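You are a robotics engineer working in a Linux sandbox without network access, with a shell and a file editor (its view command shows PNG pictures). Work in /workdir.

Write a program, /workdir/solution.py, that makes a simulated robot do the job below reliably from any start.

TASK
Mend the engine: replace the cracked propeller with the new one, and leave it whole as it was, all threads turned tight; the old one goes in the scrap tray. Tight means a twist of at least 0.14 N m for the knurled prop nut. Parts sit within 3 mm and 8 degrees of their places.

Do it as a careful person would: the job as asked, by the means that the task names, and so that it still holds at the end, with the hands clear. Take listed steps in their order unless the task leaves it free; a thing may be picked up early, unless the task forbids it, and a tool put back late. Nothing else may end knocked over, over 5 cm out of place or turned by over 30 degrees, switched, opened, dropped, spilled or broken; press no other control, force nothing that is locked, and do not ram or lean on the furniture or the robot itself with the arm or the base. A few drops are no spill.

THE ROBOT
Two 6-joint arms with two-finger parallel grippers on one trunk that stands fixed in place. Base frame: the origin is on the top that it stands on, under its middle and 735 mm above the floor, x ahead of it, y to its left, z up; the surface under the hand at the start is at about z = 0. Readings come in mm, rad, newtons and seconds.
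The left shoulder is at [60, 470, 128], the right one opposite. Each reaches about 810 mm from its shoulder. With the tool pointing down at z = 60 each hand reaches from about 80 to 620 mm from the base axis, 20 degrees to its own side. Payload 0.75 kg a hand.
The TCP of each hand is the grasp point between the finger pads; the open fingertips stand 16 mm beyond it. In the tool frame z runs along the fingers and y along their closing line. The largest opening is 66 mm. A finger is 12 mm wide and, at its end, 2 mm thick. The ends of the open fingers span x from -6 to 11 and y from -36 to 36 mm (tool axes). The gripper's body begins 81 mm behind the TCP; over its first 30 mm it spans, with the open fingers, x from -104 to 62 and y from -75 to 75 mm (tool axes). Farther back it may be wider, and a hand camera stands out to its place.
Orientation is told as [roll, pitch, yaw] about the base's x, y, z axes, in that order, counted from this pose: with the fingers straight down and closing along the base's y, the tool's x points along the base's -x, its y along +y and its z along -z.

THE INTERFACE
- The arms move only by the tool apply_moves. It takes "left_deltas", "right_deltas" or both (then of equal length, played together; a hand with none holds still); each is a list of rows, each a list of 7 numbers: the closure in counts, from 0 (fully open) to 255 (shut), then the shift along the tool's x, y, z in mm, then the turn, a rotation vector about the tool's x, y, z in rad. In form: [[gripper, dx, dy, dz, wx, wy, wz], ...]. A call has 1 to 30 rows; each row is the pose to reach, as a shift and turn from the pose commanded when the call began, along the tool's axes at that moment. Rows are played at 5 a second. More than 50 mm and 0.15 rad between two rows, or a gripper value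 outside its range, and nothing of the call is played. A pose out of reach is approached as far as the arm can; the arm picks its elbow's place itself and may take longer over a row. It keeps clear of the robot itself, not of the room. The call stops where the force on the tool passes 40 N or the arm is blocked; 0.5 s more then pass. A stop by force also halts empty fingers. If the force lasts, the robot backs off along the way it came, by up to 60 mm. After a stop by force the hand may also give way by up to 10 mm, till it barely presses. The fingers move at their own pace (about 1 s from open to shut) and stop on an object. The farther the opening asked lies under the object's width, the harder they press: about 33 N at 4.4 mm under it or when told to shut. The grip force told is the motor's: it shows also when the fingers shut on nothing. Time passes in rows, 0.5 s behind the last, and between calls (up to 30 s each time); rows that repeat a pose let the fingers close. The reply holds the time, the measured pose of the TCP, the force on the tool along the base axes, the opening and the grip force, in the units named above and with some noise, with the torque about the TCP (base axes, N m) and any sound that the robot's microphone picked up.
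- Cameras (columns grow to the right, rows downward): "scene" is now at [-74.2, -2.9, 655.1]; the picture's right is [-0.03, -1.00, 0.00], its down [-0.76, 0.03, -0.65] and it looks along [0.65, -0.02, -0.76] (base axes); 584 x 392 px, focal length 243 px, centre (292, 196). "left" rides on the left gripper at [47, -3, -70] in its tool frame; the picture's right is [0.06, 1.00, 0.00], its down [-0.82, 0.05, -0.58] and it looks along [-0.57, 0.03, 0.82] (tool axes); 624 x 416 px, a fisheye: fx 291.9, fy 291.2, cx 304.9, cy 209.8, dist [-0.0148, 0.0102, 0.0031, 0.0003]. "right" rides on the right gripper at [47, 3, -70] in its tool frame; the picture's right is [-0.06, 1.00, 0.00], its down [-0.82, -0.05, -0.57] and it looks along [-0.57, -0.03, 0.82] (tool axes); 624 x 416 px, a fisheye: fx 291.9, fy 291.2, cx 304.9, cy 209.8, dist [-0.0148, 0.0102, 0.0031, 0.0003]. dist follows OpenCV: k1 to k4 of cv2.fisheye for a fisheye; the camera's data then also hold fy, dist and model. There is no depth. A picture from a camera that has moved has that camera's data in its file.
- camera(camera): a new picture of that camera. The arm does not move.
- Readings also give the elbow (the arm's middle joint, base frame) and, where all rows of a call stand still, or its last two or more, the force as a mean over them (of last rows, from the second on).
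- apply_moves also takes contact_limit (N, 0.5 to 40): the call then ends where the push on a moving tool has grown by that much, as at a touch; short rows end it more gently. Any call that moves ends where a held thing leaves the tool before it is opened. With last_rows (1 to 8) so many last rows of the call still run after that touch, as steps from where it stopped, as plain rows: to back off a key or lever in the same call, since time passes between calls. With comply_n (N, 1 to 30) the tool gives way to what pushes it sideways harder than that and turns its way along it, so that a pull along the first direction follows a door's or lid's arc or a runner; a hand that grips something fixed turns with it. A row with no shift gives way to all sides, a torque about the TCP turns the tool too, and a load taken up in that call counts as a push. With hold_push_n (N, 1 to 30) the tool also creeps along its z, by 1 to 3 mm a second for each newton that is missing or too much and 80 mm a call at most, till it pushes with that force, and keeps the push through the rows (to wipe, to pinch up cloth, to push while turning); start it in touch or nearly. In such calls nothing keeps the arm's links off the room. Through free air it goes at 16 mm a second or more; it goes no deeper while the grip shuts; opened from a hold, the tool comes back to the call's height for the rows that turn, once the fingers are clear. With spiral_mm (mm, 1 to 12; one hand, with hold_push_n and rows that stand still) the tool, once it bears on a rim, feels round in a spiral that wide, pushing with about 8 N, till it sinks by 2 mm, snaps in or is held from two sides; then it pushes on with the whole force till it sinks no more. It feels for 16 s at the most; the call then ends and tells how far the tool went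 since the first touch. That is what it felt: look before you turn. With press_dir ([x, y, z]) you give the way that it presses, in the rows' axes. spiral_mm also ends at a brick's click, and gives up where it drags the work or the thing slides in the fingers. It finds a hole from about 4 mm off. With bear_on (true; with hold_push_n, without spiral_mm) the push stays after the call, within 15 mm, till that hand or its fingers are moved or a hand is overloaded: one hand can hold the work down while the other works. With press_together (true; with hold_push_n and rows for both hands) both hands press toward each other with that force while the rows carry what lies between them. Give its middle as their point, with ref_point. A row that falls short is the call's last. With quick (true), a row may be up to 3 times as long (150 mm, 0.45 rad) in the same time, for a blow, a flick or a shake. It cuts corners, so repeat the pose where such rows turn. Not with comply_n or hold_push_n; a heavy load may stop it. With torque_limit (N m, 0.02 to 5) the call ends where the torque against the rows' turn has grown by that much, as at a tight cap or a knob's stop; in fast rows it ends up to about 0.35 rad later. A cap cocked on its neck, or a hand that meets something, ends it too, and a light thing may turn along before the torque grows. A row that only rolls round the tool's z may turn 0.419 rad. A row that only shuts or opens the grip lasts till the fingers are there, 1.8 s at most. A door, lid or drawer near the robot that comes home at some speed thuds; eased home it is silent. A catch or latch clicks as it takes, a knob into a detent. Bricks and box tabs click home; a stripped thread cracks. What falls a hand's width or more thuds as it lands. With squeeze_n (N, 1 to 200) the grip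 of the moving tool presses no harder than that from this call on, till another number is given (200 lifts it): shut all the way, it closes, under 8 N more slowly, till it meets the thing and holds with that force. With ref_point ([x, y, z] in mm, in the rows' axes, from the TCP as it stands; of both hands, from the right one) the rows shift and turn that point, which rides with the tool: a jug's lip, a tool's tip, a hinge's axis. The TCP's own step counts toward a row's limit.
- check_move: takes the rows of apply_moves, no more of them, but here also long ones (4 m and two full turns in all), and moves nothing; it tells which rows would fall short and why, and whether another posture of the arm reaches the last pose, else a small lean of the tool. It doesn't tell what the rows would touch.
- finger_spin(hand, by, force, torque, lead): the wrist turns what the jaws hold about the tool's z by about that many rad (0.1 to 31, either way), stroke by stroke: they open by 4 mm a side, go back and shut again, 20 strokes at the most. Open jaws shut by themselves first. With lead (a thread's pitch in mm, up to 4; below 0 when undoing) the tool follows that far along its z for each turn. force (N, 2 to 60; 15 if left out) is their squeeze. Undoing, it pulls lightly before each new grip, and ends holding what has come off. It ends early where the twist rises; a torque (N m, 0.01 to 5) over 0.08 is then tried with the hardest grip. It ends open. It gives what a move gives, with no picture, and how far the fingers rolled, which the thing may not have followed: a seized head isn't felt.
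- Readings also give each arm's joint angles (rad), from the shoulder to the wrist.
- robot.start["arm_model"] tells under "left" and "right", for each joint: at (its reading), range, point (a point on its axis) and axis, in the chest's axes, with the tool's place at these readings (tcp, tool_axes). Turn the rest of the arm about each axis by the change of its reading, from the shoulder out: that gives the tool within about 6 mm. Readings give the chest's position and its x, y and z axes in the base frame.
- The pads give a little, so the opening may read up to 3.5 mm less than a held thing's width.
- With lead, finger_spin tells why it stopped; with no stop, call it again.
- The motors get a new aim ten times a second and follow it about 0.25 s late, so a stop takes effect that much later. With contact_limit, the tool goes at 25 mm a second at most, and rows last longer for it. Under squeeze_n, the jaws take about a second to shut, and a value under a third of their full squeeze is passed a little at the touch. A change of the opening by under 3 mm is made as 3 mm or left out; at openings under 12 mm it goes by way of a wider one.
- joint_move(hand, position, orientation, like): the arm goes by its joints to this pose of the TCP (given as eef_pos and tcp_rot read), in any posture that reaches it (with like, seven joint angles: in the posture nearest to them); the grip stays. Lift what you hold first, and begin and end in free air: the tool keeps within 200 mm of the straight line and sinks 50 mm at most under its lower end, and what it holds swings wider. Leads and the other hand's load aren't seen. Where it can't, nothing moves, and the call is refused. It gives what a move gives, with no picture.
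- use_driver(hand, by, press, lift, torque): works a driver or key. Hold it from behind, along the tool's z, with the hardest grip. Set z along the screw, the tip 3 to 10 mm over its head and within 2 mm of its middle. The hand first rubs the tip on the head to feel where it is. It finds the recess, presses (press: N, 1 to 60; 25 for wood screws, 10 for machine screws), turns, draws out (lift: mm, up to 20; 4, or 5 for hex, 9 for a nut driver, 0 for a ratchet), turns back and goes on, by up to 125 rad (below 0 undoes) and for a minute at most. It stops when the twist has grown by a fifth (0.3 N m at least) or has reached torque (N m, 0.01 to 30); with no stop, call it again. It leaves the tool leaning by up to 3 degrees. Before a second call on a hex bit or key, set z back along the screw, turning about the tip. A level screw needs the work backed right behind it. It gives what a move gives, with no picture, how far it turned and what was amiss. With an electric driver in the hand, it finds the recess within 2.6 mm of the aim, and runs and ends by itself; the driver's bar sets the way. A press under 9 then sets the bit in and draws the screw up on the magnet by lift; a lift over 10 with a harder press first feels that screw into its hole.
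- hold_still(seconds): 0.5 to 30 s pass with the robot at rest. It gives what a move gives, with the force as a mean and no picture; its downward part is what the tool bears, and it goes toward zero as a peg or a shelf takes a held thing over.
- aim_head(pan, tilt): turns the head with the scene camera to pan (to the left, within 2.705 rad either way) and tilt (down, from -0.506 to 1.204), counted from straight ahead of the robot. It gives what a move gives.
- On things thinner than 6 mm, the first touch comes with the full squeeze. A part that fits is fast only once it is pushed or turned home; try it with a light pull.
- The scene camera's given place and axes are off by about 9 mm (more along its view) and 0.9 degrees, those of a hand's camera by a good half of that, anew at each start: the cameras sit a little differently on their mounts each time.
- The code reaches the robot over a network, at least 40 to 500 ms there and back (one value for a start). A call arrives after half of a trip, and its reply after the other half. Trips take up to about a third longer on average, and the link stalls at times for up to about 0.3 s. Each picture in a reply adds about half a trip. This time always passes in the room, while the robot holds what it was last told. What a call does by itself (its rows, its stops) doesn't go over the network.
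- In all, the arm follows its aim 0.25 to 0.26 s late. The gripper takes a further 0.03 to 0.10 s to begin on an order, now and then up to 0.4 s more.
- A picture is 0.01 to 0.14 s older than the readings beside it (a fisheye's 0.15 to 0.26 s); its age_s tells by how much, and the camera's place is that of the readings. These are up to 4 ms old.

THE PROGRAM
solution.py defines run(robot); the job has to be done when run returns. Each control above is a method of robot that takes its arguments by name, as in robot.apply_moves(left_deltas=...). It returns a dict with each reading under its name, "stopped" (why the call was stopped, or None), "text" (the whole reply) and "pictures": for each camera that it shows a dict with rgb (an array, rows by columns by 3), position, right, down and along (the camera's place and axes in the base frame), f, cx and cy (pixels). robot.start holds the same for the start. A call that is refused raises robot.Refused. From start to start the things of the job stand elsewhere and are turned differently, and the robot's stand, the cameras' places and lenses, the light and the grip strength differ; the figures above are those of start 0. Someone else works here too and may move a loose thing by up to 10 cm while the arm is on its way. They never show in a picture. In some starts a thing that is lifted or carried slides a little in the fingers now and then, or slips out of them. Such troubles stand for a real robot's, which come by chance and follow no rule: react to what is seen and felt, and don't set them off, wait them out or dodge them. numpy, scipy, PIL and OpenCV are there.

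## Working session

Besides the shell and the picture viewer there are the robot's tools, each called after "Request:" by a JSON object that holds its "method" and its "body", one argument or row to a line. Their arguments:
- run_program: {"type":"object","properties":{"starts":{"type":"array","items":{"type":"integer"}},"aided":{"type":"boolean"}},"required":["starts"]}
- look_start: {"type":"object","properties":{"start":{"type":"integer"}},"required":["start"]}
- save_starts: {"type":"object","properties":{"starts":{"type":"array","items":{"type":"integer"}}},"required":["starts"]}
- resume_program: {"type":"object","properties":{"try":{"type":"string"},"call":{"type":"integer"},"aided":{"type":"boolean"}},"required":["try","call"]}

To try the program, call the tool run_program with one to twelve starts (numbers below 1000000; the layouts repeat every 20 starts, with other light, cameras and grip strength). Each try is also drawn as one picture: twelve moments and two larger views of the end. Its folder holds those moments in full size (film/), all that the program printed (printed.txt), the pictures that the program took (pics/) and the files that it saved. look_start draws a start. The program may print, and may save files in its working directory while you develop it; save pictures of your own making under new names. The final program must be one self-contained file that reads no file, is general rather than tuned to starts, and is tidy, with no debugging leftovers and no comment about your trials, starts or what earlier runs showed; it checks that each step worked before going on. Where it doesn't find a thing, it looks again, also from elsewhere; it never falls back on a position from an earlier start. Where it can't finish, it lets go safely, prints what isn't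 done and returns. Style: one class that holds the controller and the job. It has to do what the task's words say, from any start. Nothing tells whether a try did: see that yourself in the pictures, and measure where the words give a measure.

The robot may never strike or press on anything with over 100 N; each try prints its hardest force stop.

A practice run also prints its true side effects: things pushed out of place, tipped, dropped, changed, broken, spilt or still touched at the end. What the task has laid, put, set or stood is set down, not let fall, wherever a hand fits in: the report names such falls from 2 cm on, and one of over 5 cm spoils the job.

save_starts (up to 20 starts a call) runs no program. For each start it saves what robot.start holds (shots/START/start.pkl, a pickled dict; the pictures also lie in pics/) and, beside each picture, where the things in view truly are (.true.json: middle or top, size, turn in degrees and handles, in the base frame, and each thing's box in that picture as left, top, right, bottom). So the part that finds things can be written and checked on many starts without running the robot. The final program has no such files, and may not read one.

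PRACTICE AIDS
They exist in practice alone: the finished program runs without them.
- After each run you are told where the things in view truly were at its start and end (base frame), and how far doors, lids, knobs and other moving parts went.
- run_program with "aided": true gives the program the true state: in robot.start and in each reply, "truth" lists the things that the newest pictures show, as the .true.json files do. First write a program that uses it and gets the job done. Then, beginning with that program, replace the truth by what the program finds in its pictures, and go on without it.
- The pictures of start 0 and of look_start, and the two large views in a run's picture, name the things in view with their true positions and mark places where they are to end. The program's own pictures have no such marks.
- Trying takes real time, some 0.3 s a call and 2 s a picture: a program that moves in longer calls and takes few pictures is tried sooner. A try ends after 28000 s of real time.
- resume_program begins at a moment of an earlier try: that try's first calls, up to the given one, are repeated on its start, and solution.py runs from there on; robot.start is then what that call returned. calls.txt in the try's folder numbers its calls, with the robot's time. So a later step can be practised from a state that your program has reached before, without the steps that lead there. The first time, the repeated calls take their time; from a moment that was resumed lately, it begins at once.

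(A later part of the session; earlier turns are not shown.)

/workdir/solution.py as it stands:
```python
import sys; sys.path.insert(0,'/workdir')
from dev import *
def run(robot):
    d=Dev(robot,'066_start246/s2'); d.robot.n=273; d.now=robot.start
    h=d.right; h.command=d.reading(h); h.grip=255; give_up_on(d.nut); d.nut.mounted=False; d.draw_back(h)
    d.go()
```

```bash
cd /workdir && ls && wc -l core.py && diff core.py core_v15.py && echo same && sed -n 1,400p core.py
```

```text
__pycache__
cal.py
cand.py
cand2.py
cl.sh
core.py
core_v1.py
core_v10.py
core_v11.py
core_v12.py
core_v13.py
core_v14.py
core_v15.py
core_v2.py
core_v3.py
core_v4.py
core_v5.py
core_v6.py
core_v7.py
core_v8.py
core_v9.py
dctl.py
dev.py
dev_list.py
dev_v1.py
dl.sh
dpose.py
drv.sh
dv.py
ed.py
exp.py
exp2.py
exp20.py
exp21.py
exp22.py
exp3.py
exp4.py
exp5.py
exp6.py
first.py
forces.py
fp.py
gripmap.py
jumps.py
mont.py
ops.py
pics
pl.sh
pv.py
reg.py
runs
shots
slides.py
snaps.py
solution.py
spots.py
start0
summ.py
t1.py
t10.py
t11.py
t12.py
t13.py
t14.py
t15.py
t16.py
t17.py
t18.py
t19.py
t2.py
t20.py
t21.py
t22.py
t23.py
t24.py
t25.py
t26.py
t27.py
t28.py
t29.py
t3.py
t30.py
t31.py
t32.py
t33.py
t34.py
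t35.py
t36.py
t37.py
t38.py
t39.py
t4.py
t40.py
t5.py
t6.py
t7.py
t8.py
t9.py
tray.py
vw.py
wb.npy
wb.py
wb2.py
1704 core.py
same
"""Replace the cracked propeller of a model engine with a two-armed robot.

All work is planned in the frame of the teal board (origin under its middle, mm).
The outline and grid of its mat give the true pose of a hand camera in every
picture, and the finger outlines give the place of that camera on the hand.
"""
from contextlib import contextmanager
from itertools import product
from types import SimpleNamespace as Record

import cv2
import numpy as np
from scipy.spatial.transform import Rotation

JOINTS = [0, 1, 3, 4, 5, 6]
DOWN = np.diag([-1.0, 1.0, -1.0])
UP = np.array([0.0, 0.0, 1.0])
WIDEST = 66.0
TIP = 16.0

MAT_Z = 12.0
MAT_HALF = np.array([147.0, 347.0])
MAT_GRID = (np.arange(-120, 131, 50) * 294 / 300, np.arange(-325, 326, 50) * 694 / 700)
EDGE_BLEED_PX = 0.35
WARM_WHITE = np.array([1.055, 1.0, 0.9])

# Three outline edges of a finger, two points each: tool x, distance behind the pad, tool z.
FINGER_EDGES = np.array([[[-2.96, 0.15, 12.0], [-19.69, 4.91, -33.0]],
                         [[1.5, -0.05, 16.0], [7.0, -0.05, 16.0]],
                         [[8.19, 2.30, 15.0], [13.31, 12.75, -10.0]]])

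# Sections of a blade: radius, half its width, how far its edges lie above and below its middle.
BLADE = [(13, 5.2, 2.6), (25, 7.6, 4.0), (40, 9.6, 3.5), (55, 10.8, 3.2), (70, 10.4, 2.5), (85, 9.2, 1.9),
         (100, 7.0, 1.1), (108, 5.4, 0.8), (114, 1.2, 0.0)]


# Heights above the table.
SHAFT_TOP = 142.0
NUT_HOME = 126.0
PLATE_TOP = 23.0
TRAY_FLOOR = 16.0
PEG_Z = 20.0
TRANSIT_Z = 200.0

NUT_RADIUS = 11.0
LEAN = 0.52          # rad by which a hand leans where it cannot work upright
TIPPING = 0.87       # rad by which it leans the other way to tip the nut over
FLAT = np.pi / 4     # rad from one flat of the nut's knurl to the next
STROKE = 5 * FLAT    # whole flats, so that the fingers come back onto flats
TIGHT = 0.23         # N m beyond the wrist's friction; the job asks for 0.14


class Setback(Exception):
    """A trouble after which the step can be tried again."""


class Failed(Exception):
    """A trouble that ends the job."""


# ---------------------------------------------------------------- geometry

def turn(vector):
    return Rotation.from_rotvec(vector).as_matrix()


def turn_vector(matrix):
    return Rotation.from_matrix(matrix).as_rotvec()


def unit(v):
    return v / np.linalg.norm(v, axis=-1, keepdims=True)


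def upright(yaw):
    """Tool axes with the fingers straight down."""
    return turn(UP * yaw) @ DOWN


def leaning(yaw, lean):
    """Tool axes that close across blades at this yaw, and lean along them."""
    return turn(UP * yaw) @ turn([lean, 0, 0]) @ upright(np.pi / 2)


def yaw_of(pose):
    """The heading of a part that looks alike after half a turn."""
    return np.arctan(pose[1][1, 0] / (pose[1][0, 0] + 1e-9))


def nearest_rotation(matrix):
    u, _, vt = np.linalg.svd(matrix)
    return u @ vt


def nudged(pose, twist):
    return pose[0] + twist[:3], turn(twist[3:6]) @ pose[1]


def twist_between(a, b):
    return np.r_[b[0] - a[0], turn_vector(b[1] @ a[1].T)]


def compose(a, b):
    return a[0] + a[1] @ b[0], a[1] @ b[1]


def inverse(a):
    return -a[1].T @ a[0], a[1].T


def yaw_between(a, b):
    return (yaw_of(b) - yaw_of(a) + np.pi / 2) % np.pi - np.pi / 2


def moved(a, b):
    """Whether two poses of a part differ by more than a hand can make up for on its way down."""
    return np.linalg.norm((a[0] - b[0])[:2]) > 4 or abs(yaw_between(a, b)) > 0.15


def turned(pose, yaw):
    return pose[0], turn(UP * yaw) @ pose[1]


def lies_within(pose, other, half_x, half_y):
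    return bool(other) and (np.abs(compose(inverse(other), pose)[0][:2]) < (half_x, half_y)).all()


def robust_fit(residuals, x, prior_cov, scale, rounds=5):
    """Gauss-Newton with Cauchy weights and a zero-mean prior; gives x, its covariance, residuals."""
    x = np.array(x, float)
    steps = np.sqrt(np.diag(prior_cov)) * 1e-3
    prior = np.linalg.inv(prior_cov)
    for _ in range(rounds):
        r = residuals(x)
        jac = np.stack([(residuals(x + s) - r) / s.max() for s in np.diag(steps)], 1)
        weight = 1 / (scale ** 2 + r ** 2)
        cov = np.linalg.inv(jac.T @ (jac * weight[:, None]) + prior)
        x -= cov @ (jac.T @ (weight * r) + prior @ x)
    return x, cov, residuals(x)


def arm_geometry(model, chest):
    return Record(at=np.array(model["at"])[JOINTS], points=np.array(model["point"])[JOINTS] + chest,
                  axes=unit(np.array(model["axis"])[JOINTS]), range=np.array(model["range"])[JOINTS],
                  tool=(np.array(model["tcp"]) + chest, nearest_rotation(np.array(model["tool_axes"]).T)))


def forward(arm, q):
    """Tool pose, Jacobian and joint places at the joint angles q."""
    link, axes, points = (np.zeros(3), np.eye(3)), [], []
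    for axis, point, angle in zip(arm.axes, arm.points, q - arm.at):
        axes.append(link[1] @ axis)
        points.append(link[1] @ point + link[0])
        rot = turn(axis * angle)
        link = compose(link, (point - rot @ point, rot))
    tool = compose(link, arm.tool)
    axes, points = np.array(axes), np.array(points)
    return tool, np.vstack([np.cross(axes, tool[0] - points).T, axes.T]), points


def joints_for(arm, pose, q):
    q = np.array(q, float)
    scale = np.array([1, 1, 1, 200, 200, 200.0])
    for _ in range(40):
        tool, jac, _ = forward(arm, q)
        jac = jac * scale[:, None]
        step = np.linalg.solve(jac.T @ jac + 25 * np.eye(6), jac.T @ (twist_between(tool, pose) * scale))
        q += step * min(1, 0.25 / (np.abs(step).max() + 1e-12))
        q[2] = max(q[2], arm.range[2, 0])
        if np.abs(step).max() < 1e-4:
            break
    return q


# ---------------------------------------------------------------- cameras

def white_balance(rgb):
    """Gains that take a camera's colour cast away, judged by the pale things in its picture."""
    pixels = cv2.blur(np.ascontiguousarray(rgb), (5, 5)).reshape(-1, 3).astype(float)
    low, high = pixels.min(1), pixels.max(1)
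    pale = pixels[(low > 0.72 * high) & (low > 90) & (high < 245)]
    return np.clip(WARM_WHITE / np.median(pale / pale[:, 1:2], 0), 0.8, 1.25) if len(pale) > 2000 else np.ones(3)


def view_of(picture, gains):
    axes = nearest_rotation(np.array([picture["right"], picture["down"], picture["along"]]).T)
    return Record(rgb=np.ascontiguousarray(np.clip(picture["rgb"] * gains + 0.5, 0, 255), np.uint8),
                  pose=(np.array(picture["position"], float), axes),
                  focal=np.array([picture["f"], picture.get("fy", picture["f"])]),
                  centre=np.array([picture["cx"], picture["cy"]]), dist=picture.get("dist"), fingers=(), hidden=None)


def placed(view, pose):
    return Record(**{**vars(view), "pose": pose})


def lens_gain(view, angle):
    a2 = angle * angle
    k = view.dist
    return 1 + a2 * (k[0] + a2 * (k[1] + a2 * (k[2] + a2 * k[3])))


def project(view, points):
    q = (np.asarray(points, float) - view.pose[0]) @ view.pose[1]
    if view.dist is None:
        return view.centre + view.focal * q[..., :2] / q[..., 2:]
    r = np.hypot(q[..., 0], q[..., 1]) + 1e-9
    angle = np.arctan2(r, q[..., 2])
    return view.centre + view.focal * q[..., :2] * (angle * lens_gain(view, angle) / r)[..., None]


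def camera_rays(view, pixels):
    m = (np.asarray(pixels, float) - view.centre) / view.focal
    if view.dist is None:
        return unit(np.concatenate([m, np.ones_like(m[..., :1])], -1))
    bent = np.linalg.norm(m, axis=-1, keepdims=True) + 1e-9
    angle = bent
    for _ in range(5):
        angle = bent / lens_gain(view, angle)
    return np.concatenate([m * np.sin(angle) / bent, np.cos(angle)], -1)


def on_level(view, pixels, z):
    rays = camera_rays(view, pixels) @ view.pose[1].T
    return view.pose[0] + rays * ((z - view.pose[0][2]) / np.minimum(rays[..., 2], -1e-3))[..., None]


def sample(image, pixels):
    flat = pixels.reshape(len(pixels), -1, 2).astype(np.float32)
    values = cv2.remap(image, flat[..., 0], flat[..., 1], cv2.INTER_LINEAR)
    return values.reshape(pixels.shape[:-1] + image.shape[2:])


def colours(view):
    """Masks of the colours that matter, judged by ratios so that brightness does not count."""
    if not hasattr(view, "masks"):
        r, g, b = np.moveaxis(cv2.GaussianBlur(view.rgb, (0, 0), 1.0).astype(np.float32) + 4, 2, 0)
        view.masks = Record(teal=(g > 1.12 * r) & (g > 0.72 * b) & (b > 0.6 * g) & (g > 22),
                            wood=(r > 1.08 * g) & (r < 1.9 * g) & (g > 1.05 * b) & (r > 60),
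                            red=(r > 2.2 * g) & (r > 2.0 * b) & (r > 45))
    return view.masks


def morph(mask, operation, size):
    return cv2.morphologyEx(mask.astype(np.uint8), operation, np.ones((size, size), np.uint8)) > 0


def step_place(slope, offsets, peak):
    """Sub-sample place of a step from the top half of the slope's peak."""
    near = np.abs(np.arange(len(slope)) - peak) <= 6
    weight = (np.clip(slope - 0.5 * slope[peak], 0, None) + 1e-6) * near
    return weight @ offsets / weight.sum()


# ---------------------------------------------------------------- the mat as a calibration target

def line_errors(view, pose, rays, lines):
    """Pixel distances of rays from mat lines, each given as (axis, coordinate)."""
    world = rays @ pose[1].T
    axis = lines[:, 0].astype(int)
    across, drop = lines[:, 1] - pose[0][axis], pose[0][2] - MAT_Z
    return view.focal[0] * (world[np.arange(len(axis)), axis] * drop + world[:, 2] * across) / np.hypot(across, drop)


def mat_rim(view):
    """Pixels where the mat meets the table: next to wood, and on the convex hull of the large teal patches."""
    masks = colours(view)
    _, labels, stats, _ = cv2.connectedComponentsWithStats(np.uint8(morph(masks.teal, cv2.MORPH_OPEN, 5)))
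    teal = (labels > 0) & (stats[labels, cv2.CC_STAT_AREA] > 600)
    rows, columns = np.nonzero(teal & ~morph(teal, cv2.MORPH_ERODE, 3))
    pixels = np.c_[columns, rows].astype(float)
    if len(pixels) < 50:
        return pixels
    points = np.float32(on_level(view, pixels, MAT_Z)[:, :2])
    hull = cv2.convexHull(points)
    outermost = np.array([cv2.pointPolygonTest(hull, tuple(point), True) < 5 for point in points])
    return pixels[outermost & morph(masks.wood, cv2.MORPH_DILATE, 7)[rows, columns]]


def outline_fit(view, pose_of, cov):
    """Pull the camera onto the mat's outline from some centimetres off."""
    pixels = mat_rim(placed(view, pose_of(np.zeros(6))))[::2]
    rays = camera_rays(view, pixels)
    sides = np.array([(axis, sign * MAT_HALF[axis]) for axis in (0, 1) for sign in (1, -1)])
    x = np.zeros(len(cov))
    for gate, scale in ((90, 40), (55, 20), (30, 8), (18, 4), (8, 2), (5, 1.5)):
        pose = pose_of(x)
        points = on_level(placed(view, pose), pixels, MAT_Z)
        gaps = np.abs(points[:, [0, 0, 1, 1]] - sides[:, 1])
        stretch = np.maximum(1, ((points - pose[0]) ** 2).sum(1) / (350 * pose[0][2]))
        near = (gaps.min(1) < gate * stretch) & (np.abs(points[:, :2]) < MAT_HALF + 2 * gate).all(1)
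        lines = sides[gaps.argmin(1)][near]
        x, _, _ = robust_fit(lambda x: line_errors(view, pose_of(x), rays[near], lines), x, cov / 4, scale, 3)
    return x


def mat_strips(view, image, pieces, half_width, half_length):
    across = np.linspace(-half_width, half_width, 41)
    along = np.linspace(-half_length, half_length, 25)
    a, b = np.broadcast_arrays(pieces[:, 1, None, None] + across[:, None], pieces[:, 2, None, None] + along)
    first = pieces[:, 0, None, None] == 0
    points = np.stack([np.where(first, a, b), np.where(first, b, a), np.full_like(a, MAT_Z)], -1)
    return sample(image, project(view, points)), across, along


def mat_marks(view, reach):
    """Measure the grid lines and the outline near where they are expected; gives rays and lines."""
    masks = colours(view)
    if not hasattr(view, "mat_layers"):
        rgb = view.rgb.astype(np.float32)
        grey = np.log(rgb @ np.float32([0.35, 0.45, 0.2]) + 8)
        ridge = cv2.GaussianBlur(grey, (0, 0), 0.9) - cv2.GaussianBlur(grey, (0, 0), 2.5)
        view.mat_layers = np.dstack([ridge, morph(masks.teal, cv2.MORPH_ERODE, 7), rgb[..., 0],
                                     masks.wood * 1.0 - masks.teal]).astype(np.float32)
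    found = []
    pieces = np.array([(axis, at, mid) for axis in (0, 1) for at in MAT_GRID[axis]
                       for mid in (MAT_GRID[1 - axis][1:] + MAT_GRID[1 - axis][:-1]) / 2])
    strips, across, along = mat_strips(view, view.mat_layers, pieces, reach, 22)
    for (axis, at, mid), strip in zip(pieces, strips):
        clear = strip[..., 1].min(0) > 0.99
        if clear.sum() < 10:
            continue
        profile = strip[:, clear, 0].mean(1)
        k = profile.argmax()
        if 2 <= k < len(across) - 2 and profile[k] > 0.003:
            shift = (profile[k - 2] - profile[k + 2]) / (profile[k - 2] - 2 * profile[k] + profile[k + 2] - 1e-9)
            found.append((axis, at, mid + along[clear].mean(), across[k] + shift * (across[1] - across[0])))
    pieces = np.array([(axis, sign * MAT_HALF[axis], mid) for axis in (0, 1) for sign in (1, -1)
                       for mid in np.arange(22 - MAT_HALF[1 - axis], MAT_HALF[1 - axis] - 20, 25)])
    strips, across, _ = mat_strips(view, view.mat_layers, pieces, reach + 3, 12)
    for (axis, at, mid), strip in zip(pieces, strips):
        profile = strip.mean(1)[::int(np.sign(at))]
        slope = np.gradient(profile[:, 2])
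        k = slope.argmax()
        if profile[:3, 3].mean() < -0.95 and profile[-3:, 3].mean() > 0.9 and 3 <= k < len(across) - 3:
            drop = view.pose[0][2] - MAT_Z
            side, far = at - view.pose[0][int(axis)], mid - view.pose[0][1 - int(axis)]
            mm_per_px = np.sqrt(side ** 2 + far ** 2 + drop ** 2) * np.hypot(side, drop) / drop / view.focal[0]
            found.append((axis, at, mid, np.sign(at) * (step_place(slope, across, k) + EDGE_BLEED_PX * mm_per_px)))
    axis, at, mid, off = np.array(found).reshape(-1, 4).T
    points = np.c_[np.where(axis == 0, at + off, mid), np.where(axis == 0, mid, at + off), np.full_like(at, MAT_Z)]
    return unit((points - view.pose[0]) @ view.pose[1]), np.c_[axis, at]


def mat_fit(view, pose_of, cov, x, anchor):
    """Refine the camera on grid and outline; gives x, its covariance and how well it is supported.

    With anchor, the outline has to agree along both axes, since the grid alone also fits a whole cell off.
    """
    for reach in (8, 5, 3.5):
        rays, lines = mat_marks(placed(view, pose_of(x)), reach)
        x, fitted, errors = robust_fit(lambda x: line_errors(view, pose_of(x), rays, lines), x, cov, reach / 10)
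    good = np.abs(errors) < 0.4
    met = [lines[good & (lines[:, 0] == axis), 1] for axis in (0, 1)]
    spread = all(len(np.unique(places)) >= 2 for places in met)
    anchored = all((np.abs(places) == half).sum() >= 3 for places, half in zip(met, MAT_HALF))
    return x, fitted, good.sum() if spread and good.sum() > 0.6 * len(good) and (anchored or not anchor) else 0


# ---------------------------------------------------------------- the fingers as a calibration target

def finger_lines(opening):
    for side in (1, -1):
        for number, edge in enumerate(FINGER_EDGES):
            a, b = (edge + [0, opening / 2, 0]) * [1, side, 1]
            yield a, b, np.array([1.0, 0, 0] if number == 2 else [0, -side, 0]), 5 if number == 1 else 14


def finger_marks(view, opening, reach):
    """Rays to the finger outlines near where they are expected, with the ends of each one's edge."""
    image = cv2.GaussianBlur(view.rgb.astype(np.float32), (0, 0), 0.7)
    offsets = np.arange(-reach - 3, reach + 3.01, 0.5)
    found = []
    for a, b, outward, count in finger_lines(opening):
        points = np.linspace(a, b, count)
        pixels = project(view, points)
        along = unit(project(view, points + (b - a) * 0.01) - pixels)
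        normal = along[:, ::-1] * [1, -1]
        normal *= np.sign(((project(view, points + outward) - pixels) * normal).sum())
        grid = (pixels[:, None, None] + offsets[:, None, None] * normal[:, None, None]
                + np.arange(-2, 3)[:, None] * along[:, None, None])
        for pixel, way, profile in zip(pixels, normal, sample(image, grid).mean(2).max(2)):
            slope = np.gradient(profile)
            k = 6 + (slope / (profile + 10))[6:-6].argmax()
            if slope[k] > 2.5 and profile[k - 6] < 85:
                k += slope[k - 2:k + 3].argmax() - 2
                found.append(np.r_[camera_rays(view, pixel + way * step_place(slope, offsets, k)), a, b])
    return np.array(found).reshape(-1, 9)


def finger_planes(mount, opening):
    """For each finger the outward normals, in camera axes, of the planes through its outline edges."""
    normals = []
    for a, b, outward, _ in finger_lines(opening):
        normal = unit(np.cross(a - mount[0], b - mount[0]))
        normals.append(normal * np.sign(normal @ outward) @ mount[1])
    return np.reshape(normals, (2, 3, 3))


def mount_fit(views, nominal):
```

```bash
cd /workdir && cp core.py solution.py && python3 -c "import solution; print('ok')" && sed -n 400,800p core.py
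```

```text
ok
def mount_fit(views, nominal):
    """The camera's true pose in the tool frame from (view, opening) pairs, and its support."""
    cov = np.diag(np.r_[[4.5] * 3, [0.007] * 3] ** 2)

    def errors(x, marks):
        place, axes = nudged(nominal, x)
        normals = unit(np.cross(marks[:, 3:6] - place, marks[:, 6:] - place))
        return views[0][0].focal[0] * ((marks[:, :3] @ axes.T) * normals).sum(1)

    best = (nominal, 0)
    for shift in [np.zeros(3), *(8 * np.eye(3)), *(-8 * np.eye(3))]:
        x = np.r_[shift, np.zeros(3)]
        for reach in (28, 14, 7, 4, 3):
            marks = np.vstack([finger_marks(placed(view, nudged(nominal, x)), opening, reach)
                               for view, opening in views])
            x, _, left_over = robust_fit(lambda x: errors(x, marks), x, cov, reach / 8)
        support = (np.abs(left_over) < 0.4).sum() / (66 * len(views))
        if support > best[1]:
            best = (nudged(nominal, x), support)
        if support > 0.7:
            break
    return best


# ---------------------------------------------------------------- finding parts by their outlines

def lathe(*profile):
    """Points on a round solid from (radius, height) pairs."""
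    a = np.linspace(0, 2 * np.pi, 60, endpoint=False)
    return np.vstack([np.c_[r * np.cos(a), r * np.sin(a), np.full_like(a, z)] for r, z in profile])


def slab(half_x, half_y, bottom, top):
    return np.array([(x, y, z) for x in (-half_x, half_x) for y in (-half_y, half_y) for z in (bottom, top)], float)


def propeller_solids():
    return [lathe((12.5, -0.3), (12.5, 11.9)),
            *(np.array([(side * edge * half, side * r, 6.4 - edge * dip) for r, half, dip in BLADE for edge in (1, -1)])
              for side in (1, -1))]


def cone_solids():
    """The dome of the spinner cone, and the two skirts between its slots for the blades."""
    dome = [(28 * (1 - s ** 1.75) ** 0.68, 25.3 + 42.8 * s) for s in np.sin(np.linspace(0, np.pi / 2, 14))]
    skirt = np.array([(28 * np.cos(a), 28 * np.sin(a), z) for a in np.radians(range(-60, 61, 6)) for z in (0, 17.7)])
    return [lathe((28, 17.7), *dome), skirt, skirt * [-1, 1, 1]]


def nut_postures():
    """The nut's shape and grip when it stands, and when it lies on its side with its axis along y."""
    body = lathe((11.45, 0.7), (11.45, 12.4))
    on_side = (body - body.mean(0))[:, [0, 2, 1]] + UP * NUT_RADIUS
    return (dict(fallen=False, solids=[body], oblong=False, ring=True, height=13.0, grasp=(0.0, 8.0)),
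            dict(fallen=True, solids=[on_side], oblong=True, ring=False, height=22.0, grasp=(2.0, NUT_RADIUS)))


def make_part(name, solids, tint, waist, oblong=False, floor=MAT_Z, **more):
    part = Record(name=name, solids=solids, tint=tint, waist=waist, oblong=oblong, floor=floor, ring=False, rolls=False,
                  blade=0, postures=({},), fallen=False, upside_down=False, pose=None, mounted=False, lost=False,
                  misses=0)
    vars(part).update(more)
    vars(part).update(part.postures[0])
    return part


def in_posture(part, posture):
    return Record(**{**vars(part), **posture})


def give_up_on(part):
    """Forget where and how a part lies, so that it is looked for anew."""
    vars(part).update(part.postures[0], pose=None, lost=True, upside_down=False)


def tints(view):
    """Masks of the parts' colours; brass, which mirrors what is near it, counts twice where it is pure."""
    if not hasattr(view, "tints"):
        view.soft = cv2.GaussianBlur(view.rgb.astype(np.float32), (0, 0), 0.75)
        hue, saturation, value = np.moveaxis(cv2.cvtColor(view.soft + 1, cv2.COLOR_RGB2HSV), 2, 0)

        def band(low, high, least):
            return ((hue - low) % 360 < high - low) & (saturation > least) & (value > 14)

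        teal = band(140, 215, 0.17)
        glare = band(40, 100, 0.08) & (value > 240)
        brass = glare | band(24, 135, np.interp(hue, (24, 33, 38, 48), (0.88, 0.6, 0.48, 0.36)))
        view.tints = {"teal": teal, "red": band(-25, 14, 0.3), "orange": band(17, 58, 0.38),
                      "brass": 1.0 * brass + (glare | band(17, 135, 0.3)), "grey": ~teal & (saturation < 0.3)}
    return view.tints


def in_sight(view, pixels, margin=2):
    """Which pixels lie in the picture, clear of the fingers and of what they hold."""
    rays = camera_rays(view, np.clip(pixels, 0, view.rgb.shape[1::-1]))
    seen = ((pixels > margin) & (pixels < np.array(view.rgb.shape[1::-1]) - 1 - margin)).all(-1) & (rays[..., 2] > 0.5)
    for planes in view.fingers:
        seen &= (rays @ planes.T).max(-1) > 0.012
    return seen if view.hidden is None else seen & (sample(view.hidden, pixels) == 0)


def silhouette(view, cloud):
    """Evenly spaced points on the outline of a convex cloud, with the outline's direction at each."""
    rays = cloud - view.pose[0]
    ahead = unit(rays.mean(0))
    flat = (rays / (rays @ ahead)[:, None]) @ np.linalg.svd(ahead[None])[2][1:].T
    corners = cloud[cv2.convexHull(np.float32(1000 * flat), returnPoints=False).ravel()]
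    sides = np.roll(corners, -1, 0) - corners
    pixels = project(view, corners)
    run = np.r_[0, np.linalg.norm(np.roll(pixels, -1, 0) - pixels, axis=1).cumsum()]
    at = np.interp(np.arange(0, run[-1] - 1e-3, max(3, run[-1] / 120)), run, np.arange(len(run)))
    side = at.astype(int)
    return corners[side] + sides[side] * (at - side)[:, None], unit(sides[side])


def hidden_by(view, shape, pose):
    """Mask of the pixels that a shape covers, with a margin."""
    view, mask = placed(view, compose(inverse(pose), view.pose)), np.zeros(view.rgb.shape[:2], np.uint8)
    for cloud in shape.solids:
        cv2.fillPoly(mask, [np.int32(project(view, silhouette(view, cloud)[0]).round())], 1)
    return np.float32(morph(mask, cv2.MORPH_DILATE, 9))


def outline_marks(view, shape, reach):
    """Rays to a shape's outline near where it is expected, each with a point and direction of its edge.

    Also gives how many of the outline's points are in sight, and how many it has in all.
    """
    masks, found, count, total = tints(view), [], 0, 0
    offsets = np.arange(-reach - 4, reach + 4.01, 0.5)
    outlines = [silhouette(view, cloud) for cloud in shape.solids]
    polygons = [np.float32(project(view, points)) for points, _ in outlines]
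    for cloud, (points, along), polygon in zip(shape.solids, outlines, polygons):
        pixels = project(view, points)
        outer = np.ones(len(pixels), bool)
        for other in polygons:
            if other is not polygon:
                outer &= [cv2.pointPolygonTest(other, tuple(pixel), True) < 0.3 for pixel in pixels]
        shown = outer & in_sight(view, pixels, 6)
        count, total = count + shown.sum(), total + outer.sum()
        if not shown.any():
            continue
        points, along, pixels = points[shown], along[shown], pixels[shown]
        tangent = unit(project(view, points + 0.1 * along) - pixels)
        normal = tangent[:, ::-1] * [1, -1]
        outward = project(view, points + 0.01 * (points - cloud.mean(0))) - pixels
        normal *= np.sign((outward * normal).sum(1, keepdims=True))
        grid = (pixels[:, None, None] + offsets[:, None, None] * normal[:, None, None]
                + np.arange(-1, 2)[:, None] * tangent[:, None, None])
        slopes = np.gradient(sample(view.soft, grid).mean(2), axis=1)
        if shape.tint == "bright":
            slopes, gates = np.clip(-slopes.mean(2), 0, None), 1
        else:
            slopes = np.linalg.norm(slopes, axis=2)
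            inside = sample(np.float32(masks[shape.tint]), grid).mean(2)
            gates = np.array([np.correlate(row, [1] * 6 + [0] * 5 + [-1] * 6) > 4.2 for row in inside])
        for k, score in enumerate(gates * slopes[:, 8:-8] / (1 + (offsets[8:-8] / reach) ** 2)):
            if score.max() > (2 if shape.tint == "bright" else 1):
                pixel = pixels[k] + normal[k] * step_place(slopes[k], offsets, 8 + score.argmax())
                found.append(np.r_[camera_rays(view, pixel), points[k], along[k]])
    return np.array(found).reshape(-1, 9), count, total


def shape_fit(view, shape, guess, slack, reaches=(12, 7, 4, 3), due=0.3):
    """Fit a shape's pose to its outline; gives the pose and the share of the outline in sight that agrees.

    Where less than the share due of the outline is in sight, what is missing counts as not agreeing.
    """
    def camera(x):
        return compose(inverse(nudged(guess, x)), view.pose)

    def errors(x):
        place, axes = camera(x)
        return view.focal[0] * ((marks[:, :3] @ axes.T) * unit(np.cross(marks[:, 3:6] - place, marks[:, 6:]))).sum(1)

    x = np.zeros(6)
    tints(view)
    for reach in reaches:
        marks, count, total = outline_marks(placed(view, camera(x)), shape, reach)
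        if len(marks) < 10:
            return guess, 0.0
        x, _, left_over = robust_fit(errors, x, np.diag(np.square(slack) + 1e-10), reach / 6, 3)
    return nudged(guess, x), (np.abs(left_over) < 1.2).sum() / max(count, due * total, 30)


def loose_fit(view, part, guess, due):
    """Fit a loose part in each of its postures; gives the best one's pose, its support and the posture."""
    fits = []
    for posture in part.postures:
        shape = in_posture(part, posture)
        slack = [8, 8, 4 * (part.floor > MAT_Z), 0, 0, 0.4 if shape.fallen else 0.08 * shape.oblong]
        for yaw in np.arange(4 if shape.fallen else 1) * np.pi / 4:
            fits.append((*shape_fit(view, shape, turned(guess, yaw), slack, due=due), posture))
    return max(fits, key=lambda fit: fit[1])


def slots_turned(view, pose, most, unseen=0):
    """The cone's pose in a close view, turned until its skirts' ends match: by most degrees, by unseen if none show."""
    view = placed(view, compose(inverse(pose), view.pose))
    angles = np.radians(np.arange(360))
    normals = np.c_[np.cos(angles), np.sin(angles), 0 * angles]
    pixels = project(view, normals[:, None] * np.linspace(26, 27.3, 4)[:, None])
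    red, green, _ = np.moveaxis(sample(view.rgb.astype(np.float32), pixels).mean(1), 1, 0)
    redness = (red - green) / (red + green + 20)
    facing = (unit((view.pose[0] - 27 * normals)[:, :2]) * normals[:, :2]).sum(1) > 0.2
    rise = sum(np.roll(redness, -k) - np.roll(redness, k) for k in (1, 2, 3)) * facing * in_sight(view, pixels[:, 0])
    turns = np.arange(-most, most + 1)
    scores = sum(rise[(turns + half - 60) % 360] - rise[(turns + half + 60) % 360] for half in (0, 180))
    return pose[0], pose[1] @ turn(UP * np.radians(turns[scores.argmax()] if scores.max() > 0.3 else unseen))


def covers_mat(view, shape, pose):
    """Whether bare mat shows where the shape would be."""
    view = placed(view, compose(inverse(pose), view.pose))
    middle = shape.solids[0].mean(0)
    pixels = project(view, middle + 0.85 * (silhouette(view, shape.solids[0])[0] - middle))
    return (sample(np.float32(tints(view)["teal"]), pixels) * in_sight(view, pixels)).mean() > 0.06


def stands_alone(view, shape, pose):
    """Whether bare mat shows all round a shape."""
    covered = hidden_by(view, shape, pose) > 0
    around = morph(covered, cv2.MORPH_DILATE, 9) & ~covered
    return tints(view)["teal"][around].sum() > 0.85 * around.sum()


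def likely_places(view, part, z, cell=2.0):
    """Poses at which a part that stands at the height z best matches the patches of its colour."""
    xs, ys = (np.arange(-half, half, cell) for half in MAT_HALF + (200 if part.rolls else 110))
    x, y = np.meshgrid(xs, ys)
    pixels = project(view, np.stack([x, y, np.full_like(x, z + part.waist)], -1))
    evidence = np.float32((2 * sample(np.float32(tints(view)[part.tint]), pixels) - 1) * in_sight(view, pixels))
    half = int(max(np.linalg.norm(cloud[:, :2], axis=1).max() for cloud in part.solids) / cell) + 8
    yaws = np.arange(-np.pi / 2, np.pi / 2, np.pi / 45) if part.oblong else [yaw_of(part.pose) if part.pose else 0.0]
    scores = []
    for yaw in yaws:
        footprint = np.zeros((2 * half + 1,) * 2, np.uint8)
        for cloud in part.solids:
            corners = (cloud @ turn(UP * yaw).T)[:, :2] / cell + half
            cv2.fillConvexPoly(footprint, cv2.convexHull(np.int32(corners.round())), 1)
        inner = footprint & ~morph(footprint, cv2.MORPH_ERODE, 15)
        around = morph(footprint, cv2.MORPH_DILATE, 11) & ~morph(footprint, cv2.MORPH_DILATE, 3)
        template = np.float32(inner / inner.sum() - around / around.sum())
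        scores.append(cv2.filter2D(evidence, -1, template, borderType=cv2.BORDER_CONSTANT))
    best, which = np.max(scores, 0), np.argmax(scores, 0)
    if not part.rolls:
        best[(np.abs(x) > MAT_HALF[0] - 8) | (np.abs(y) > MAT_HALF[1] - 8)] = 0
    for _ in range(8 if part.rolls else 5):
        k = np.unravel_index(best.argmax(), best.shape)
        if best[k] > 0.6:
            yield np.array([x[k], y[k], z]), turn(UP * yaws[which[k]])
        best[np.hypot(x - x[k], y - y[k]) < max(25, 0.45 * half * cell)] = 0


class EngineJob:
    """Controller for both arms, and the repair itself."""

    def __init__(self, robot):
        self.robot = robot
        self.now = robot.start
        self.snapped = False
        self.board = (np.zeros(3), np.eye(3))
        self.gains = {name: white_balance(picture["rgb"]) for name, picture in robot.start["pictures"].items()}
        chest = np.array(robot.start["chest position"])
        self.hands = {}
        for name, side, lean, outlook in (("left", 1, -LEAN, (60, 200)), ("right", -1, 0.0, (-10, -275))):
            hand = self.hands[name] = Record(name=name, side=side, lean=lean, grip=0, holding=None, hold=None, drag=5.0,
                                             finger_views=[], outlook=outlook, overview=None)
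            hand.arm = arm_geometry(robot.start["arm_model"][name], chest)
            hand.command = self.reading(hand)
            hand.nominal = hand.mount = compose(inverse(hand.command), self.first_picture(name).pose)
            hand.error = np.zeros(25)
            hand.error_cov = np.diag(np.r_[[0.02] * 6, [0.01] * 4, [5.0] * 3, [0.02] * 3,
                                           12, 12, 0.02, [0.5] * 3, [0.002] * 3] ** 2)
            hand.last_seen = hand.command
        self.left, self.right = self.hands.values()
        self.stand = make_part("engine", [slab(54.4, 74.4, 8, 11)], "grey", 11, True)
        self.tray = make_part("scrap tray", [slab(42, 132, 0, 23)], "grey", 20, True)
        self.backplate = make_part("backplate", [lathe((27.9, -1.5), (27.9, 0.1))], "bright", 0, seat=106.0)
        self.cone = make_part("spinner cone", cone_solids(), "red", 25, seat=106.0,
                              width=56.0, height=68.0, wide=66.0, grasp=(2.0, 10.5), spot=(-80, 280))
        self.nut = make_part("prop nut", None, "brass", 10, postures=nut_postures(), rolls=True, seat=134.0,
                             width=23.0, wide=35.0, spot=(0, 230))
        self.washer = make_part("washer", [lathe((14.25, 0), (14.25, 5))], "red", 5, ring=True, rolls=True, seat=121.0,
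                                width=29.0, height=5.0, wide=41.0, grasp=(3.0, 3.5), spot=(0, 290))
        self.old, self.new = (make_part(age + " propeller", propeller_solids(), "orange", 7, True, PEG_Z, seat=109.0,
                                        width=25.0, height=12.0, wide=39.0, grasp=(3.0, 7.0), spot=(-10, 220),
                                        blade=100)
                              for age in ("cracked", "new"))
        self.parts = [self.cone, self.nut, self.washer, self.old, self.new]
        for part in self.parts:
            part.mounted = part is not self.new

    # ------------------------------------------------------------ where the hands truly are

    def reading(self, hand):
        axes = Rotation.from_euler("xyz", self.now[hand.name + "_tcp_rot"]).as_matrix() @ DOWN
        return np.array(self.now[hand.name + "_eef_pos"], float), axes

    def joints(self, hand):
        return np.array(self.now[hand.name + "_joint angles"])[JOINTS]

    def opening(self, hand):
        return self.now[hand.name + "_opening"]

    def error_terms(self, hand, pose):
        """How joint offsets, sag, wrist offsets, the board's place and a local rest shift the tool."""
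        _, jac, points = forward(hand.arm, joints_for(hand.arm, pose, self.joints(hand)))
        sag = [jac[:, joint] * np.cross(jac[3:, joint], load - points[joint])[2] / 300
               for joint, load in ((1, points[2]), (1, points[4]), (2, points[4]), (4, pose[0]))]
        wrist = np.kron(np.eye(2), turn(UP * np.arctan2(*(points[4] - points[0])[1::-1])))
        board = np.eye(6)[:, [0, 1, 5]]
        board[:3, 2] = np.cross(UP, pose[0] - self.board[0])
        terms = np.hstack([jac, np.array(sag).T, wrist, board, np.eye(6)])
        return np.kron(np.eye(2), self.board[1].T) @ terms

    def true_pose(self, hand, pose=None):
        """The tool's pose in the board frame for a pose as read (the present one by default)."""
        pose = self.reading(hand) if pose is None else pose
        return nudged(compose(inverse(self.board), pose), self.error_terms(hand, pose) @ hand.error)

    def as_read(self, hand, target):
        pose = compose(self.board, target)
        for _ in range(2):
            pose = compose(self.board, nudged(target, -self.error_terms(hand, pose) @ hand.error))
        return pose

    def find_board(self, view):
        """Place the board frame from a scene picture; false if the mat does not show."""
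        teal = morph(morph(colours(view).teal, cv2.MORPH_OPEN, 3), cv2.MORPH_CLOSE, 9)
        count, labels, stats, _ = cv2.connectedComponentsWithStats(teal.astype(np.uint8))
        if count < 2 or stats[1:, cv2.CC_STAT_AREA].max() < 1500:
            return False
        pixels = np.argwhere(labels == 1 + stats[1:, cv2.CC_STAT_AREA].argmax())[:, ::-1]
        corners = cv2.boxPoints(cv2.minAreaRect(on_level(view, pixels, MAT_Z)[:, :2].astype(np.float32)))
        short, long = sorted((corners[1] - corners[0], corners[2] - corners[1]), key=np.linalg.norm)
        if np.abs(np.linalg.norm([short, long], axis=1) / (2 * MAT_HALF) - 1).max() > 0.12:
            return False
        self.board = np.r_[corners.mean(0), 0.0], turn(UP * np.arctan(-long[0] / long[1]))
        return True

    def calibrate_mount(self, hand, view):
        hand.finger_views.append((view, self.opening(hand)))
        hand.mount, support = mount_fit(hand.finger_views, hand.nominal)
        return support > 0.5

    def locate(self, hand, view):
        """Give the view its true pose and learn the arm's errors from it; view.sure tells if that held."""
        reading, first = self.reading(hand), not hand.error.any()
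        change = twist_between(hand.last_seen, reading)
        way = np.linalg.norm(change[:3]) + 60 * np.linalg.norm(change[3:])
        hand.error_cov[-6:, -6:] += np.diag(np.r_[[0.3] * 3, [0.0012] * 3] ** 2) * (1 + way / 40)
        hand.last_seen = reading
        terms = self.error_terms(hand, reading)
        expected = self.true_pose(hand)
        cov = terms @ hand.error_cov @ terms.T

        def pose_of(x):
            return compose(nudged(expected, x), hand.mount)

        x, fitted, support = mat_fit(view, pose_of, cov, np.zeros(6), first)
        if support < 40 or np.trace(cov[3:, 3:]) > 0.02 ** 2:
            wide = cov + np.diag(np.r_[[4.0] * 3, [0.02] * 3] ** 2)
            other = mat_fit(view, pose_of, cov, outline_fit(view, pose_of, wide), first)
            if other[2] > support:
                x, fitted, support = other
        view.sure = support >= (50 if first else 12)
        if view.sure:
            gain = hand.error_cov @ terms.T @ np.linalg.inv(cov)
            hand.error += gain @ x
            hand.error_cov -= gain @ (cov - fitted) @ gain.T
        view.tool = self.true_pose(hand)
        view.pose = compose(view.tool, hand.mount)
        view.fingers = finger_planes(hand.mount, self.opening(hand))
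        if hand.holding:
            view.hidden = hidden_by(view, hand.holding, compose(view.tool, hand.hold))
        return view

    def first_picture(self, camera):
        return view_of(self.robot.start["pictures"][camera], self.gains[camera])

    def picture(self, camera):
        return view_of(self.robot.camera(camera=camera)["pictures"][camera], self.gains[camera])

    def look(self, hand):
        return self.locate(hand, self.picture(hand.name))

    # ------------------------------------------------------------ where the things are

    def on_shaft(self, z):
        return np.r_[self.stand.pose[0][:2], z], turn(UP * yaw_of(self.stand.pose))

    def see_engine(self, view):
        """Place the engine by its base plate, and its shaft by the cone or the backplate."""
        crown = self.cone if self.cone.mounted else self.backplate

        def settle_on(guess, least_crown, least_plate):
            pose, support = shape_fit(view, crown, (np.r_[guess[0][:2], crown.seat], guess[1]),
                                      [2, 2, 0, 0, 0, 0], (7, 4, 3, 2.5))
            centred = np.r_[pose[0][:2], MAT_Z], guess[1]
            plate, agreed = shape_fit(view, self.stand, centred, [0.7, 0.7, 0, 0, 0, 0.06])
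```

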